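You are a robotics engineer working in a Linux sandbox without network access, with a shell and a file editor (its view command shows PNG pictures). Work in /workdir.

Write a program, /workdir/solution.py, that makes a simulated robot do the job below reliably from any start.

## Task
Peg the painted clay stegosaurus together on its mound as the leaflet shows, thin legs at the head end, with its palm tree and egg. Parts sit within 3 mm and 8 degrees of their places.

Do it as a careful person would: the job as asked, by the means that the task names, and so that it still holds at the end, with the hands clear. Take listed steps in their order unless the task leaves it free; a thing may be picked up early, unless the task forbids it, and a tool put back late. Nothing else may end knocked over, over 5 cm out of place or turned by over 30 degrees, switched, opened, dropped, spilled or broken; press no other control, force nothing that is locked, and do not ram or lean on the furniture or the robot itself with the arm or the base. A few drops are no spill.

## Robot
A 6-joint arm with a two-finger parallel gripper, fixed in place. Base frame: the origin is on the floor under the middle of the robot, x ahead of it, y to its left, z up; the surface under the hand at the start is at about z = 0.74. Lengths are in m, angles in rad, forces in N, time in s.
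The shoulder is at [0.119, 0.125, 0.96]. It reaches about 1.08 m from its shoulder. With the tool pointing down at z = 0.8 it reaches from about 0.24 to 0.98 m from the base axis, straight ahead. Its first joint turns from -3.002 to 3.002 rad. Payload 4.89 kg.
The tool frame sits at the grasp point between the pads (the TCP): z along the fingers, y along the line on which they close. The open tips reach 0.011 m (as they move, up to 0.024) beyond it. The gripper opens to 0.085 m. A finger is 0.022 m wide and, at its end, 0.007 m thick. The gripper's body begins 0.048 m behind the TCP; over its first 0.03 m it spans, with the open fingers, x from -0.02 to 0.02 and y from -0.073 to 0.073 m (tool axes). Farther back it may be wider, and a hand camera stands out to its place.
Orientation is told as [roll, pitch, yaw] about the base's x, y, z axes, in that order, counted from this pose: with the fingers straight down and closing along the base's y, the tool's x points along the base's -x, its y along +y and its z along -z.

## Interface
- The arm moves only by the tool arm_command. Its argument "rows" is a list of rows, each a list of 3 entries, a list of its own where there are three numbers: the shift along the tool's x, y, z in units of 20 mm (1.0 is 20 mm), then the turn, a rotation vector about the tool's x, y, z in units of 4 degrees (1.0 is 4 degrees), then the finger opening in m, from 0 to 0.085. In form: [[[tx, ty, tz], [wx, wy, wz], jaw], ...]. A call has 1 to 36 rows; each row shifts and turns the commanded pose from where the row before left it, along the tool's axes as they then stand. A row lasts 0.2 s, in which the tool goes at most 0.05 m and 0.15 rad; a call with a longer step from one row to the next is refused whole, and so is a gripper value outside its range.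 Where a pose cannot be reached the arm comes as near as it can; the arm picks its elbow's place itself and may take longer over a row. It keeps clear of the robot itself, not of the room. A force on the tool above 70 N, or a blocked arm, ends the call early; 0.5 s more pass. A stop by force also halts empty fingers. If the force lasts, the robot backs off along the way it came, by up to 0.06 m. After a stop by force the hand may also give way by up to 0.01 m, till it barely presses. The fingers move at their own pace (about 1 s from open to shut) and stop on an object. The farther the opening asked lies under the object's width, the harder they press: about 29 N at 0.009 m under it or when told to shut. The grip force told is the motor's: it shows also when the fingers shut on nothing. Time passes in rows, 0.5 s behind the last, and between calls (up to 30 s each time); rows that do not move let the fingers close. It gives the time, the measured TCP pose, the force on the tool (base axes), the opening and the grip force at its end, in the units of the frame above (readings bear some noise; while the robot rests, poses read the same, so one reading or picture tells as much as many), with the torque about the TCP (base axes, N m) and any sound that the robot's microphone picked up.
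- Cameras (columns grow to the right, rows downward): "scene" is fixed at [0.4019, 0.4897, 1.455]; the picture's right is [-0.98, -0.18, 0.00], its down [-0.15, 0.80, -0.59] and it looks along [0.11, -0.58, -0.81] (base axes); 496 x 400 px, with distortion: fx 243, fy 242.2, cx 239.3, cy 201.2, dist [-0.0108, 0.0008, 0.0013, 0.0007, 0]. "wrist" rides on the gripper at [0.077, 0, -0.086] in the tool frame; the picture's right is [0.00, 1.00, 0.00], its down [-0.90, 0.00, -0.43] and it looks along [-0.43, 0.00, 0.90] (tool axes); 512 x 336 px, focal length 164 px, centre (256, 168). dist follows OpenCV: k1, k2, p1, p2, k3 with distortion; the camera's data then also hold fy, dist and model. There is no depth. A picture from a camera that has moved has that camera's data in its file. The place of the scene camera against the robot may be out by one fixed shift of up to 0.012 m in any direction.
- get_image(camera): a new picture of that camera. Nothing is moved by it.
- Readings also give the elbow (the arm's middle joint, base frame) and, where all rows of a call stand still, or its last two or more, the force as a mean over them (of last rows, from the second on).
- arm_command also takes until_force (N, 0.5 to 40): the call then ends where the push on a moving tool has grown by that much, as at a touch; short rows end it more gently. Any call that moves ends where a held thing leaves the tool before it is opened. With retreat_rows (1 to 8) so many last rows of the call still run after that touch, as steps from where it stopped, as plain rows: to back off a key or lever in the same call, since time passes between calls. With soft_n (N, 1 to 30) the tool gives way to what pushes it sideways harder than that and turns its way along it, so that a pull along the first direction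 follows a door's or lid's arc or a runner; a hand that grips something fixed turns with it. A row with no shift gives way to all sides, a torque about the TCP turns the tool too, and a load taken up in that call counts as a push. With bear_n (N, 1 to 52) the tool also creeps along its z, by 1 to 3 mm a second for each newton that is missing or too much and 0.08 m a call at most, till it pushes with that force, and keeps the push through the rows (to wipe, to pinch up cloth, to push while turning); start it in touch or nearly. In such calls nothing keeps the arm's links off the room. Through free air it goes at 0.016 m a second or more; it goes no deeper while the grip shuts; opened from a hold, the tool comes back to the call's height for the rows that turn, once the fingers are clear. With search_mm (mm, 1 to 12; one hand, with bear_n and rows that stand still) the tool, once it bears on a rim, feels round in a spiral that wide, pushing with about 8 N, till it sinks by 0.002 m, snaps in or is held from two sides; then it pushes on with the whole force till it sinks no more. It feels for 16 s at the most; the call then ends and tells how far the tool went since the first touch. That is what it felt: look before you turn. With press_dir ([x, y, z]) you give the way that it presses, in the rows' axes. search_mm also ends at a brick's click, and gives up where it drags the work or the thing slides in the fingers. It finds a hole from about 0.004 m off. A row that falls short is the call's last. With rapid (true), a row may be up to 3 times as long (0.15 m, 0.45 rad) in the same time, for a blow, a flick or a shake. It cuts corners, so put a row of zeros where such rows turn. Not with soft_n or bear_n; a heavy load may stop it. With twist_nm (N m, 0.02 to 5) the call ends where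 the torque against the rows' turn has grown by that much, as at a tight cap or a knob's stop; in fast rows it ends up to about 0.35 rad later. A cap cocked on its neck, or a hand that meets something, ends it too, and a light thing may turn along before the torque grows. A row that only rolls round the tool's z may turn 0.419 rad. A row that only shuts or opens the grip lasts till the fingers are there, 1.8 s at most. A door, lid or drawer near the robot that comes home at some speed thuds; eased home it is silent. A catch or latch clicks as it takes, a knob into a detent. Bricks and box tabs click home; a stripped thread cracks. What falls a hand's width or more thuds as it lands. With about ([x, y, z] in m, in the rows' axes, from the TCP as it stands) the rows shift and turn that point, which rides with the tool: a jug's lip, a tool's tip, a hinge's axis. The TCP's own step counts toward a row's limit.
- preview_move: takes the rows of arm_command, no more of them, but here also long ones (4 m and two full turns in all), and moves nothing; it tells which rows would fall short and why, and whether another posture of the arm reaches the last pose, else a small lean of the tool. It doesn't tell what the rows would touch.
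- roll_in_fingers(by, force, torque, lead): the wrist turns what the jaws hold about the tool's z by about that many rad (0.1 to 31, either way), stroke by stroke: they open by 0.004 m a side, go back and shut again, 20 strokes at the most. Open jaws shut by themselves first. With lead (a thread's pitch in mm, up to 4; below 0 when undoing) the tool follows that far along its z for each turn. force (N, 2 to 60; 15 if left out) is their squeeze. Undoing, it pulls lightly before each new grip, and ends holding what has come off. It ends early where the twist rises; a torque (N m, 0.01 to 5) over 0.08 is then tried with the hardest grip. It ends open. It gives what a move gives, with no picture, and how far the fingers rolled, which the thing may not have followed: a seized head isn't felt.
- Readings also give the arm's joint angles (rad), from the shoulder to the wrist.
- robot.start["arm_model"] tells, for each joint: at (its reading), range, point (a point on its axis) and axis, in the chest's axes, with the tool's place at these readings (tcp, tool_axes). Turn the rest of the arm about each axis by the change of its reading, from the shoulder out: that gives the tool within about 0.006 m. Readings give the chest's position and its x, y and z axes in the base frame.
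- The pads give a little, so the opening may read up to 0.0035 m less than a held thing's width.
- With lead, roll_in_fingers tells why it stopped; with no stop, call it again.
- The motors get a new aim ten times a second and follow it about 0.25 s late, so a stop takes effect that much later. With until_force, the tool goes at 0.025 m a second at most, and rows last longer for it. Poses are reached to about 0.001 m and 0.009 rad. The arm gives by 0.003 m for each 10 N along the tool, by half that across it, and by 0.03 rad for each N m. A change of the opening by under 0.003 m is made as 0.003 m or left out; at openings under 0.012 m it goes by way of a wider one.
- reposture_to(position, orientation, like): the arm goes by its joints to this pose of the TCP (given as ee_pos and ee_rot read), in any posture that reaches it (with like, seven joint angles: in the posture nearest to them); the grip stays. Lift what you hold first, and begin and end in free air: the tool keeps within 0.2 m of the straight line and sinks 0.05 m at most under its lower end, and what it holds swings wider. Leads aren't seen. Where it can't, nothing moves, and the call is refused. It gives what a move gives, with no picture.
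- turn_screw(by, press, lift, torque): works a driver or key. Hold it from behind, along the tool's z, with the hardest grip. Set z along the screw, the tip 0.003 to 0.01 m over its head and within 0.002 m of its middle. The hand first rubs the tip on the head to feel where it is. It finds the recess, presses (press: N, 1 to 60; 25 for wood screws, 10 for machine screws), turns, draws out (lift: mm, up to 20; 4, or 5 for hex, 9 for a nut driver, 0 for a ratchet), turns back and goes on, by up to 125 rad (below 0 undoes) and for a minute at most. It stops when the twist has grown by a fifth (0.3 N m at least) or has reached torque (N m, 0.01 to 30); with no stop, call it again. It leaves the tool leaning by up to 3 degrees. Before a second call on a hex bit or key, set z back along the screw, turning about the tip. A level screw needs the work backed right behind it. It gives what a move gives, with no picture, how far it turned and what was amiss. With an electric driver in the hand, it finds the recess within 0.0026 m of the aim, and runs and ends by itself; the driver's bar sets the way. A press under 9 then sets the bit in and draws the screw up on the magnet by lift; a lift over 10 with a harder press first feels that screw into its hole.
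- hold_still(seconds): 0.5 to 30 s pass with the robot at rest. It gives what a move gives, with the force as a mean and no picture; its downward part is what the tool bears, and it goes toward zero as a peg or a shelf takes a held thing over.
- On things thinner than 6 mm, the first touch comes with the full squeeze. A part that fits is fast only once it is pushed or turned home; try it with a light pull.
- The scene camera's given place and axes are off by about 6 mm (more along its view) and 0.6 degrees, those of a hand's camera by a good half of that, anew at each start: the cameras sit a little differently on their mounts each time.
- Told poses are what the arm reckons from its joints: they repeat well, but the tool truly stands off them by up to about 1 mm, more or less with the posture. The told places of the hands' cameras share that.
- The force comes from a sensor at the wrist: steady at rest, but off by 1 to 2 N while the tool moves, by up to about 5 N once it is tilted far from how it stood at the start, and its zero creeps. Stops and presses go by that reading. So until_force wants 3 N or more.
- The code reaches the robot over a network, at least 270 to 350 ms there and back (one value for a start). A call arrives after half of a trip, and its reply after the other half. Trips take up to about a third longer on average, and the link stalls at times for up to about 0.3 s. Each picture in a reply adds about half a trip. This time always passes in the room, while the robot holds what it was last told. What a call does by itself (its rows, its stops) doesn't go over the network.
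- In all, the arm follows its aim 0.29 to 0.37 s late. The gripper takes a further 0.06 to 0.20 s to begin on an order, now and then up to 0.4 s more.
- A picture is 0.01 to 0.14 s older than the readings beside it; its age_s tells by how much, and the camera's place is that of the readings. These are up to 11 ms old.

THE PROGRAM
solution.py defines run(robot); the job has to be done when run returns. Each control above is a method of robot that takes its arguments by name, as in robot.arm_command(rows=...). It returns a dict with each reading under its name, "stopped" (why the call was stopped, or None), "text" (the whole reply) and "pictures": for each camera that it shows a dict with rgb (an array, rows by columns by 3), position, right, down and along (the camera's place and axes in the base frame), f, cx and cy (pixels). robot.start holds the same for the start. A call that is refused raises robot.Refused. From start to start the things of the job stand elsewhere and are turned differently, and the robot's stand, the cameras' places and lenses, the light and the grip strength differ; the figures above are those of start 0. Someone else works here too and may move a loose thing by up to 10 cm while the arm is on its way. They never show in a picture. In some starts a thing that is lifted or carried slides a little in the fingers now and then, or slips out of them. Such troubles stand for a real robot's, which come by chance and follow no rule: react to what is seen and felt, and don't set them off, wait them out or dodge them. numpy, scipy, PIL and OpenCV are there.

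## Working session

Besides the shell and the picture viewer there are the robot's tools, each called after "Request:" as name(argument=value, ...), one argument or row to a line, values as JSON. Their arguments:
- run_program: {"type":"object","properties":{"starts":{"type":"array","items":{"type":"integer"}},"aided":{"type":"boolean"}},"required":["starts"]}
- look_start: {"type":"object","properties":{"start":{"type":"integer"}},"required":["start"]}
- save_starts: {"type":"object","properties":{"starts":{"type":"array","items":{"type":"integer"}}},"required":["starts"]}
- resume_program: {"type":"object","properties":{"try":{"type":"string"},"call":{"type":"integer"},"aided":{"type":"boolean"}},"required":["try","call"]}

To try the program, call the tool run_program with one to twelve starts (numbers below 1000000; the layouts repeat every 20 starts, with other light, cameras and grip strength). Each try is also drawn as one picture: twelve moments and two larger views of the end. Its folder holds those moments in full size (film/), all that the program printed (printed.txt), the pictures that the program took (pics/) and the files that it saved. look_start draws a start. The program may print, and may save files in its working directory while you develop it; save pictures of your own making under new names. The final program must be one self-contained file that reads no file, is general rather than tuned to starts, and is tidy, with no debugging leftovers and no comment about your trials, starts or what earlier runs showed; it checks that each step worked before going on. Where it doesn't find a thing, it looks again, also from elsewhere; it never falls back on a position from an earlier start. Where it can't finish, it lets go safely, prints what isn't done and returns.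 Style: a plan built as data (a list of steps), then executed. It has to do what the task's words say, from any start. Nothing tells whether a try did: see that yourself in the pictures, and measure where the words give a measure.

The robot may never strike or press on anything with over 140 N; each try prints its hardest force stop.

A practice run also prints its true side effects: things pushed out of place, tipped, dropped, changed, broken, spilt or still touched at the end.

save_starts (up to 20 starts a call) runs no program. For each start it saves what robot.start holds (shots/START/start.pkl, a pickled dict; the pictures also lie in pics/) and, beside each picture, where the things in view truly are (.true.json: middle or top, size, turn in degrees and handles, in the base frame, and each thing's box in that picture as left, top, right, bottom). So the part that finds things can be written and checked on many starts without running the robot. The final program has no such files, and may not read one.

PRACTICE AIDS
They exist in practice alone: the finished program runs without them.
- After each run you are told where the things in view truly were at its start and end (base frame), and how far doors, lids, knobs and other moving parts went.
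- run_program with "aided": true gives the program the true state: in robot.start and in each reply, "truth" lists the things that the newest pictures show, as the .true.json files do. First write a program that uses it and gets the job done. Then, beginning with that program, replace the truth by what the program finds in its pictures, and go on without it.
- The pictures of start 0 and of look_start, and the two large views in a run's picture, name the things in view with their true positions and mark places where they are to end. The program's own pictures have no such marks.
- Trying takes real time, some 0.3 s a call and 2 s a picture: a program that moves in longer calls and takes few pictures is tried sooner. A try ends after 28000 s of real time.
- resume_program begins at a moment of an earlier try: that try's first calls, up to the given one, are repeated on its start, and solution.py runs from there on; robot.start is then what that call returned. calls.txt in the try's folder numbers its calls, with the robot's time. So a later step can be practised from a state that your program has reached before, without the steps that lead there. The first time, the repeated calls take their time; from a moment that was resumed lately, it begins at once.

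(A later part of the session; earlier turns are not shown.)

```bash
cd /workdir; ls; ls src dev; wc -l src/*
```

```text
__pycache__
dev
pics
runs
shots
solution.py
src
start0
v
dev:
ba0.py
base0.py
build.sh
cam0.pkl
e1.py
e2.py
e3.py
e4.py
e5.py
ed.py
fallen.pkl
fin.py
hooks.py
lg.sh
lib.sh
m0.npy
mont.py
off.py
ov.py
plates.pkl
probe_drop.py
rect.py
shp.py
shp1.py
src_012
st.py
st2.py
t1.py
t10.py
t11.py
t12.py
t13.py
t14.py
t15.py
t16.py
t17.py
t18.py
t19.py
t2.py
t3.py
t4.py
t5.py
t6.py
t7.py
t8.py
t9.py
tr.py
vis.py

src:
a_geom.py
b_kit.py
c_hand.py
d_vision.py
e_arm.py
f_plan.py
g_scene.py
h_ways.py
i_peg.py
j_job.py
   82 src/a_geom.py
  208 src/b_kit.py
   48 src/c_hand.py
  494 src/d_vision.py
  112 src/e_arm.py
   48 src/f_plan.py
  176 src/g_scene.py
   79 src/h_ways.py
   75 src/i_peg.py
  337 src/j_job.py
 1659 total
```

```bash
cd /workdir; cat src/a_geom.py src/b_kit.py src/c_hand.py
```

```text
"""Peg the clay stegosaurus together on its mound, in the order of the leaflet.

The wrist camera is first calibrated on the holes of the mound. Parts are found by their paint and
measured by fitting outline models to the pictures. PLAN lists the steps; each one is picked,
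measured in the hand, pegged in under a force guard, let go and checked by eye.
"""
from collections import namedtuple
from itertools import combinations, permutations, product

import cv2
import numpy as np
from scipy.optimize import least_squares
from scipy.spatial import ConvexHull
from scipy.spatial.transform import Rotation

MM = 0.001
DEG = np.pi / 180
X, Y, Z = np.eye(3)


# ---------------------------------------------------------------------------------------------
# Poses: 4 x 4 matrices, metres and radians
# ---------------------------------------------------------------------------------------------

def pose(place=(0, 0, 0), axes=np.eye(3)):
    T = np.eye(4)
    T[:3, :3], T[:3, 3] = axes, place
    return T


def turn(vector, about=(0, 0, 0)):
    """The rotation by this rotation vector about a point."""
    R = Rotation.from_rotvec(vector).as_matrix()
    return pose(np.asarray(about) - R @ about, R)


def flat_pose(x, y, z, yaw):
    return pose((x, y, z)) @ turn(Z * yaw)


def shifted(T, shift):
    return pose(shift) @ T


def at_height(T, z):
    return shifted(T, Z * (z - T[2, 3]))


def inverse(T):
    return pose(-T[:3, :3].T @ T[:3, 3], T[:3, :3].T)


def apply(T, points):
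    return np.asarray(points) @ T[:3, :3].T + T[:3, 3]


def unit(vector):
    return vector / np.linalg.norm(vector)


def rotvec(T):
    return Rotation.from_matrix(T[:3, :3]).as_rotvec()


def heading(T):
    return np.arctan2(T[1, 0], T[0, 0])


def angle_between(a, b):
    return np.arccos(np.clip(a @ b, -1, 1))


def swing(a, b):
    """The shortest rotation vector that takes direction a to direction b."""
    axis = np.cross(a, b)
    size = np.linalg.norm(axis)
    return axis / size * angle_between(a, b) if size > 1e-9 else np.zeros(3)


def ramp(value, zero, one):
    return np.clip((value - zero) / (one - zero), 0, 1)


# ---------------------------------------------------------------------------------------------
# The kit. Sizes are in mm. A part's frame has its origin at the foot, x toward the head, z up.
# ---------------------------------------------------------------------------------------------

MOUND_HEIGHT = 20 * MM
RACK_HEIGHT = 14 * MM
BOARD_THICKNESS = 12 * MM
TABLE_GUESS = 0.74

Piece = namedtuple("Piece", "paint points normal", defaults=[None])

# A solid is bounded by planes that face these ways.
FACINGS = np.unique([np.round(unit(np.array(v, float)), 6) for v in product(range(-2, 3), repeat=3) if any(v)], axis=0)


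def lathe(profile, count=24):
    """Points of a round solid, from (z, radius) pairs."""
    angles = np.arange(count) * 2 * np.pi / count
    return np.array([[r * np.cos(a), r * np.sin(a), z] for z, r in profile for a in angles]) * MM


def loft(sections, power=2.0, count=40):
    """Points of a flat-bellied solid, from (x, half width, half height, middle height) sections."""
    angles = np.arange(count) * 2 * np.pi / count
    ring = np.c_[np.cos(angles), np.sin(angles)]
    ring = np.sign(ring) * abs(ring) ** (2 / power)
    return np.array([[x, w * a, max(0, z + h * b)] for x, w, h, z in sections for a, b in ring]) * MM


def block(xs, ys, zs):
    return np.array(list(product(xs, ys, zs)), float) * MM


def round_hole(x, y, z, radius):
    return Piece("hole", lathe([(z, radius)], 16) + np.array([x, y, 0]) * MM, Z)


class Kind:
    """A sort of part: convex pieces, how it stands at the start, and where it is gripped.

    symmetry: the turns about z that leave it the same (0 for a round part).
    stand: the height of its foot over the board. sunk: how deep it stands in its rack.
    grip: the point between the pads, the width there, and how far the tips reach past that point.
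    wobble: the degrees by which it may tilt between the pads.
    """

    def __init__(self, name, pieces, symmetry=1, stand=0.0, grip=((0, 0, 0), 0, 0), wobble=0.0):
        self.name, self.pieces, self.symmetry, self.wobble = name, pieces, symmetry, wobble
        self.paint = pieces[0].paint
        self.stand = stand * MM
        self.sunk = RACK_HEIGHT - self.stand if stand else 0.0
        self.grip_point, self.width, self.overlap = np.array(grip[0]) * MM, grip[1] * MM, grip[2] * MM
        self.solids = [piece.points for piece in pieces if piece.paint != "hole"]
        self.points = np.vstack(self.solids)
        self.middle = (self.points.min(0) + self.points.max(0)) / 2
        painted = np.vstack([piece.points for piece in pieces if piece.paint == self.paint])
        self.paint_middle = (painted.min(0) + painted.max(0)) / 2
        self.paint_radius = np.linalg.norm(painted - self.paint_middle, axis=1).max()
        self.painted_area = ConvexHull(painted).area / 4
        self.radius = np.linalg.norm(self.points - self.middle, axis=1).max()
        self.bounds = np.array([(points @ FACINGS.T).max(0) for points in self.solids])
        self.skin = np.vstack([skin_points(points, np.clip(self.radius / 20, 2.5 * MM, 6 * MM))
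                               for points in self.solids])

    def gap(self, points):
        """The least distance of points in this frame from the part; below 0 where one lies inside."""
        points = points[np.linalg.norm(points - self.middle, axis=1) < self.radius + 0.03]
        heights = points @ FACINGS.T
        return min((heights - bounds).max(1).min(initial=0.03) for bounds in self.bounds)


class Thing:
    """A part and its pose; home is the pose that it began with, views are the pictures that it was found in.

    standing: whether it stands upright on the board or in a rack.
    """

    def __init__(self, kind, T, views=(), standing=False):
        self.kind, self.pose, self.home, self.views, self.standing = kind, T, T, list(views), standing

    @property
    def middle(self):
        return apply(self.pose, self.kind.middle)

    def solids(self):
        return [apply(self.pose, points) for points in self.kind.solids]

    def hides(self, eye, points):
        """Which points lie behind this thing, as seen from the eye."""
        back = inverse(self.pose)
        start = apply(back, eye)
        rays = apply(back, points) - start
        passing = np.linalg.norm(np.cross(self.kind.middle - start, rays), axis=1) / np.linalg.norm(rays, axis=1)
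        near, hidden = passing < self.kind.radius, np.zeros(len(points), bool)
        if near.any():
            rates = rays[near] @ FACINGS.T + 1e-12
            for bounds in self.kind.bounds:
                shares = (bounds - FACINGS @ start) / rates
                enter, leave = np.where(rates < 0, shares, 0).max(1), np.where(rates > 0, shares, 9).min(1)
                hidden[near] |= (enter < leave) & (enter < 0.98)
        return hidden


def skin_points(points, gap):
    """Points spread over the surface of a convex solid, about a gap apart."""
    faces = points[ConvexHull(points, qhull_options="QJ").simplices]
    spread = []
    for a, b, c in faces:
        n = int(max(np.linalg.norm(b - a), np.linalg.norm(c - a), np.linalg.norm(c - b)) / gap) + 1
        i, j = np.triu_indices(n + 1)
        spread.append(a + np.outer(i / n, b - a) + np.outer((j - i) / n, c - a))
    spread = np.vstack(spread)
    return spread[np.unique(np.round(spread / gap), axis=0, return_index=True)[1]]


def leg_kind(name, radius):
    return Kind(name, [
        Piece("green", lathe([(18.3, radius - 0.17), (44.5, radius - 0.68), (46, radius - 1.68)], 32)),
        Piece("cuff", lathe([(12, radius), (17.5, radius)])),
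        Piece(None, lathe([(0, 1.8), (1.5, 2.6), (12, 2.6)], 12)),
        Piece("peg", lathe([(46, 2.6), (54.5, 2.6), (56, 1.7)], 12)),
    ], symmetry=0, stand=2, grip=((0, 0, 30), 2 * radius, 12))


def plate_kind(paint, half_width, waist, top):
    outline = [(5.5, 15), (half_width, waist - 1), (half_width, waist + 1), (1.2, top)]
    blade = np.vstack([block((-x, x), (-3.2, 3.2), [z]) for x, z in outline])
    return Kind(paint + " plate", [Piece(paint, blade), Piece(paint, block((-5.7, 5.7), (-2.6, 2.6), (0, 16)))],
                symmetry=2, stand=2, grip=((0, 0, 28), 7, 6))


def body_kind():
    half = [(0, 28, 41.3), (22, 27.8, 40.5), (40, 25.9, 39), (54, 23.3, 34), (64, 20.4, 29.8), (71.7, 16.5, 24)]
    pieces = [Piece("green", loft([(s * x, w, h, 15.7) for x, w, h in half for s in (-1, 1) if x or s > 0], 2.38))]
    for x, z, slope in [(-52, 50.4, 2.1), (-27, 55.4, 0.75), (0, 56.6, 0), (27, 55.4, -0.75), (52, 50.4, -2.1)]:
        rim = np.vstack([block([x + s * 6.1], (-3.03, 3.03), [z + s * slope]) for s in (-1, 1)])
        pieces.append(Piece("hole", rim, Z))
    pieces += [Piece("hole", block([s * 71.7], (-4, 4), (10, 18)), s * X) for s in (-1, 1)]
    return Kind("body", pieces, symmetry=2, grip=((0, 0, 22), 57, 10))


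def crown_kind():
    angles = np.arange(16) * np.pi / 8
    leaf = np.array([[17.85 + 8.8 * np.cos(a), 5.2 * np.sin(a), z] for a in angles for z in (11.4, 15.8)]) * MM
    pieces = [Piece("green", apply(turn(Z * k * np.pi / 4), leaf)) for k in range(8)]
    return Kind("palm crown", pieces + [Piece("green", lathe([(0, 8.4), (20, 8), (26, 3)]))],
                symmetry=8, grip=((0, 0, 13.5), 54, 8.5))


THIN_LEG = leg_kind("thin leg", 10)
THICK_LEG = leg_kind("thick leg", 13)
BODY = body_kind()
HEAD = Kind("head", [
    Piece("green", loft([(0, 14.76, 15.6, 10.72), (31.3, 11.59, 12.17, 10.84)])),
    Piece("green", loft([(29.3, 11.83, 11.18, 9.67), (34.3, 13.55, 13.06, 9.89), (41.3, 13.69, 13.69, 9.6),
                         (49.3, 11.64, 12.32, 9.64), (56.3, 9.34, 9.33, 9.19), (61.3, 5.28, 5.43, 9.51),
                         (63, 2, 1.8, 9.57)])),
    Piece("peg", block((-17.3, 0), (-4, 4), (7, 15))),
], grip=((27, 0, 10.5), 26, 7.5))
TAIL = Kind("tail", [
    Piece("green", loft([(0, 14.87, 15.7, 10.4), (-30.8, 12.84, 13.33, 9), (-62.8, 9.97, 11.97, 7.78),
                         (-88.8, 7.54, 8.44, 7.06), (-91.1, 5.53, 6.21, 7)])),
    Piece("peg", block((0, 17.5), (-4, 4), (7, 15))),
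    round_hole(-48, 0, 20.7, 2.06), round_hole(-76, 0, 16.6, 2.06),
], grip=((-30, 0, 9.5), 26, 7))
YELLOW_PLATE = plate_kind("yellow", 9.5, 24.3, 34.9)
ORANGE_PLATE = plate_kind("orange", 11.1, 26.5, 40)
RED_PLATE = plate_kind("red", 12.5, 29.6, 47)
SPIKE = Kind("tail spike", [
    Piece("cream", lathe([(17.2, 5), (20, 6.2), (26, 5.9), (34, 4), (43.5, 0.8)], 20)),
    Piece("peg", lathe([(0, 1.1), (1.2, 1.8), (17, 1.8)], 12)),
], symmetry=0, stand=1, grip=((0, 0, 22.5), 12, 5.5), wobble=3)
EGG = Kind("egg", [
    Piece("blue", lathe([(0, 6), (3.5, 8), (11, 9.7), (17, 9.6), (22, 7.7), (25.5, 5), (27.8, 1)], 32)),
], symmetry=0, stand=7, grip=((0, 0, 14.5), 20, 4))
TRUNK = Kind("palm trunk", [
    Piece("bark", lathe([(12, 8.6), (60, 7.9), (110.5, 6.85)])),
    Piece(None, lathe([(0, 2), (1.5, 3), (12, 3)], 12)),
    Piece("peg", lathe([(111, 3.2), (119, 3.2), (121, 2)], 12)),
], symmetry=0, stand=2, grip=((0, 0, 90), 15.2, 8))
CROWN = crown_kind()

# The mound's frame lies on its top, amid the four leg holes; the egg's hollow is at the head end.
MOUND_HOLES = np.array([[30, 15.5, 0], [30, -15.5, 0], [-30, 15.5, 0], [-30, -15.5, 0], [-82, -43, 0]]) * MM
MOUND_OUTLINE = np.array([[128 * np.sign(np.cos(a)) * abs(np.cos(a)) ** 0.5,
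                           72 * np.sign(np.sin(a)) * abs(np.sin(a)) ** 0.5, z]
                          for a in np.arange(40) * np.pi / 20 for z in (-20, 0)]) * MM
MOUND = Kind("mound", [Piece(None, MOUND_OUTLINE), round_hole(75, 36, 0, 9)]
             + [round_hole(x, y, 0, 2.8) for x, y, _ in MOUND_HOLES / MM])


def rack_kind(slots):
    """The strip that holds parts of these kinds at these poses; its frame lies on its top."""
    places = np.array([T[:2, 3] for _, T in slots]) / MM
    pieces = [Piece(None, block(*zip(places.min(0) - 19, places.max(0) + 19), (-RACK_HEIGHT / MM, 0)))]
    for (kind, T), (x, y) in zip(slots, places):
        if kind.symmetry:
            pieces.append(Piece("hole", apply(at_height(T, 0), block((-6.5, 6.5), (-3.4, 3.4), [0])), Z))
        else:
            pieces.append(round_hole(x, y, 0, {SPIKE: 2.3, EGG: 9}.get(kind, 3.2)))
    return Kind("rack", pieces)


# What the kit holds, in the order in which it is told apart: large things first.
CONTENTS = [BODY, TAIL, HEAD, CROWN, THICK_LEG, THICK_LEG, THIN_LEG, THIN_LEG, TRUNK, EGG, RED_PLATE,
            ORANGE_PLATE, ORANGE_PLATE, YELLOW_PLATE, YELLOW_PLATE, SPIKE, SPIKE]


# ---------------------------------------------------------------------------------------------
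# The hand, as boxes in the tool frame
# ---------------------------------------------------------------------------------------------

DOWN = pose(axes=np.diag([-1.0, 1.0, -1.0]))
WIDE_OPEN = 0.085


def tip_reach(opening):
    """How far the finger tips stand beyond the tool point."""
    return 0.024 - 0.057 * (1 - np.sqrt(1 - ((opening / 2 - 0.0063) / 0.057) ** 2))


def finger_boxes(opening):
    """Pads, finger links and palm, each as its low and its high corner."""
    tip, inner = tip_reach(opening) / MM, opening / 2 / MM
    boxes = [[(-20, -73, -80), (20, 73, -48)]]
    for half_depth, near, far, low, high in [
            (11, inner, inner + 7.5, tip - 38, tip),
            (11, inner + 6, inner + 14, tip - 38, tip - 17),
            (19.5, inner + 1, inner + 20, tip - 52, tip - 38),
            (19.5, min(inner + 1, 0.6 * inner + 8), min(inner + 45, 75), -50, tip - 50)]:
        boxes += [[(-half_depth, near, low), (half_depth, far, high)],
                  [(-half_depth, -far, low), (half_depth, -near, high)]]
    return np.array(boxes) * MM


WRIST_BOXES = np.array([[(-39, -48, -135), (39, 48, -72)], [(-52, -52, -300), (52, 52, -135)],
                        [(30, -24, -125), (102, 24, -76)]]) * MM


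def hand_boxes(opening):
    return np.concatenate([finger_boxes(opening), WRIST_BOXES])


def box_clearance(boxes, points):
    """The least distance of any point from any box; below 0 where one lies inside."""
    points = points[((points > boxes[:, 0].min(0) - 0.02) & (points < boxes[:, 1].max(0) + 0.02)).all(1)]
    if len(points) == 0:
        return 0.02
    gaps = np.maximum(boxes[:, None, 0] - points, points - boxes[:, None, 1])
    return (np.linalg.norm(np.maximum(gaps, 0), axis=2) + np.minimum(gaps.max(2), 0)).min()


def box_corners(boxes):
    return np.array([corner for box in boxes for corner in product(*box.T)])
```

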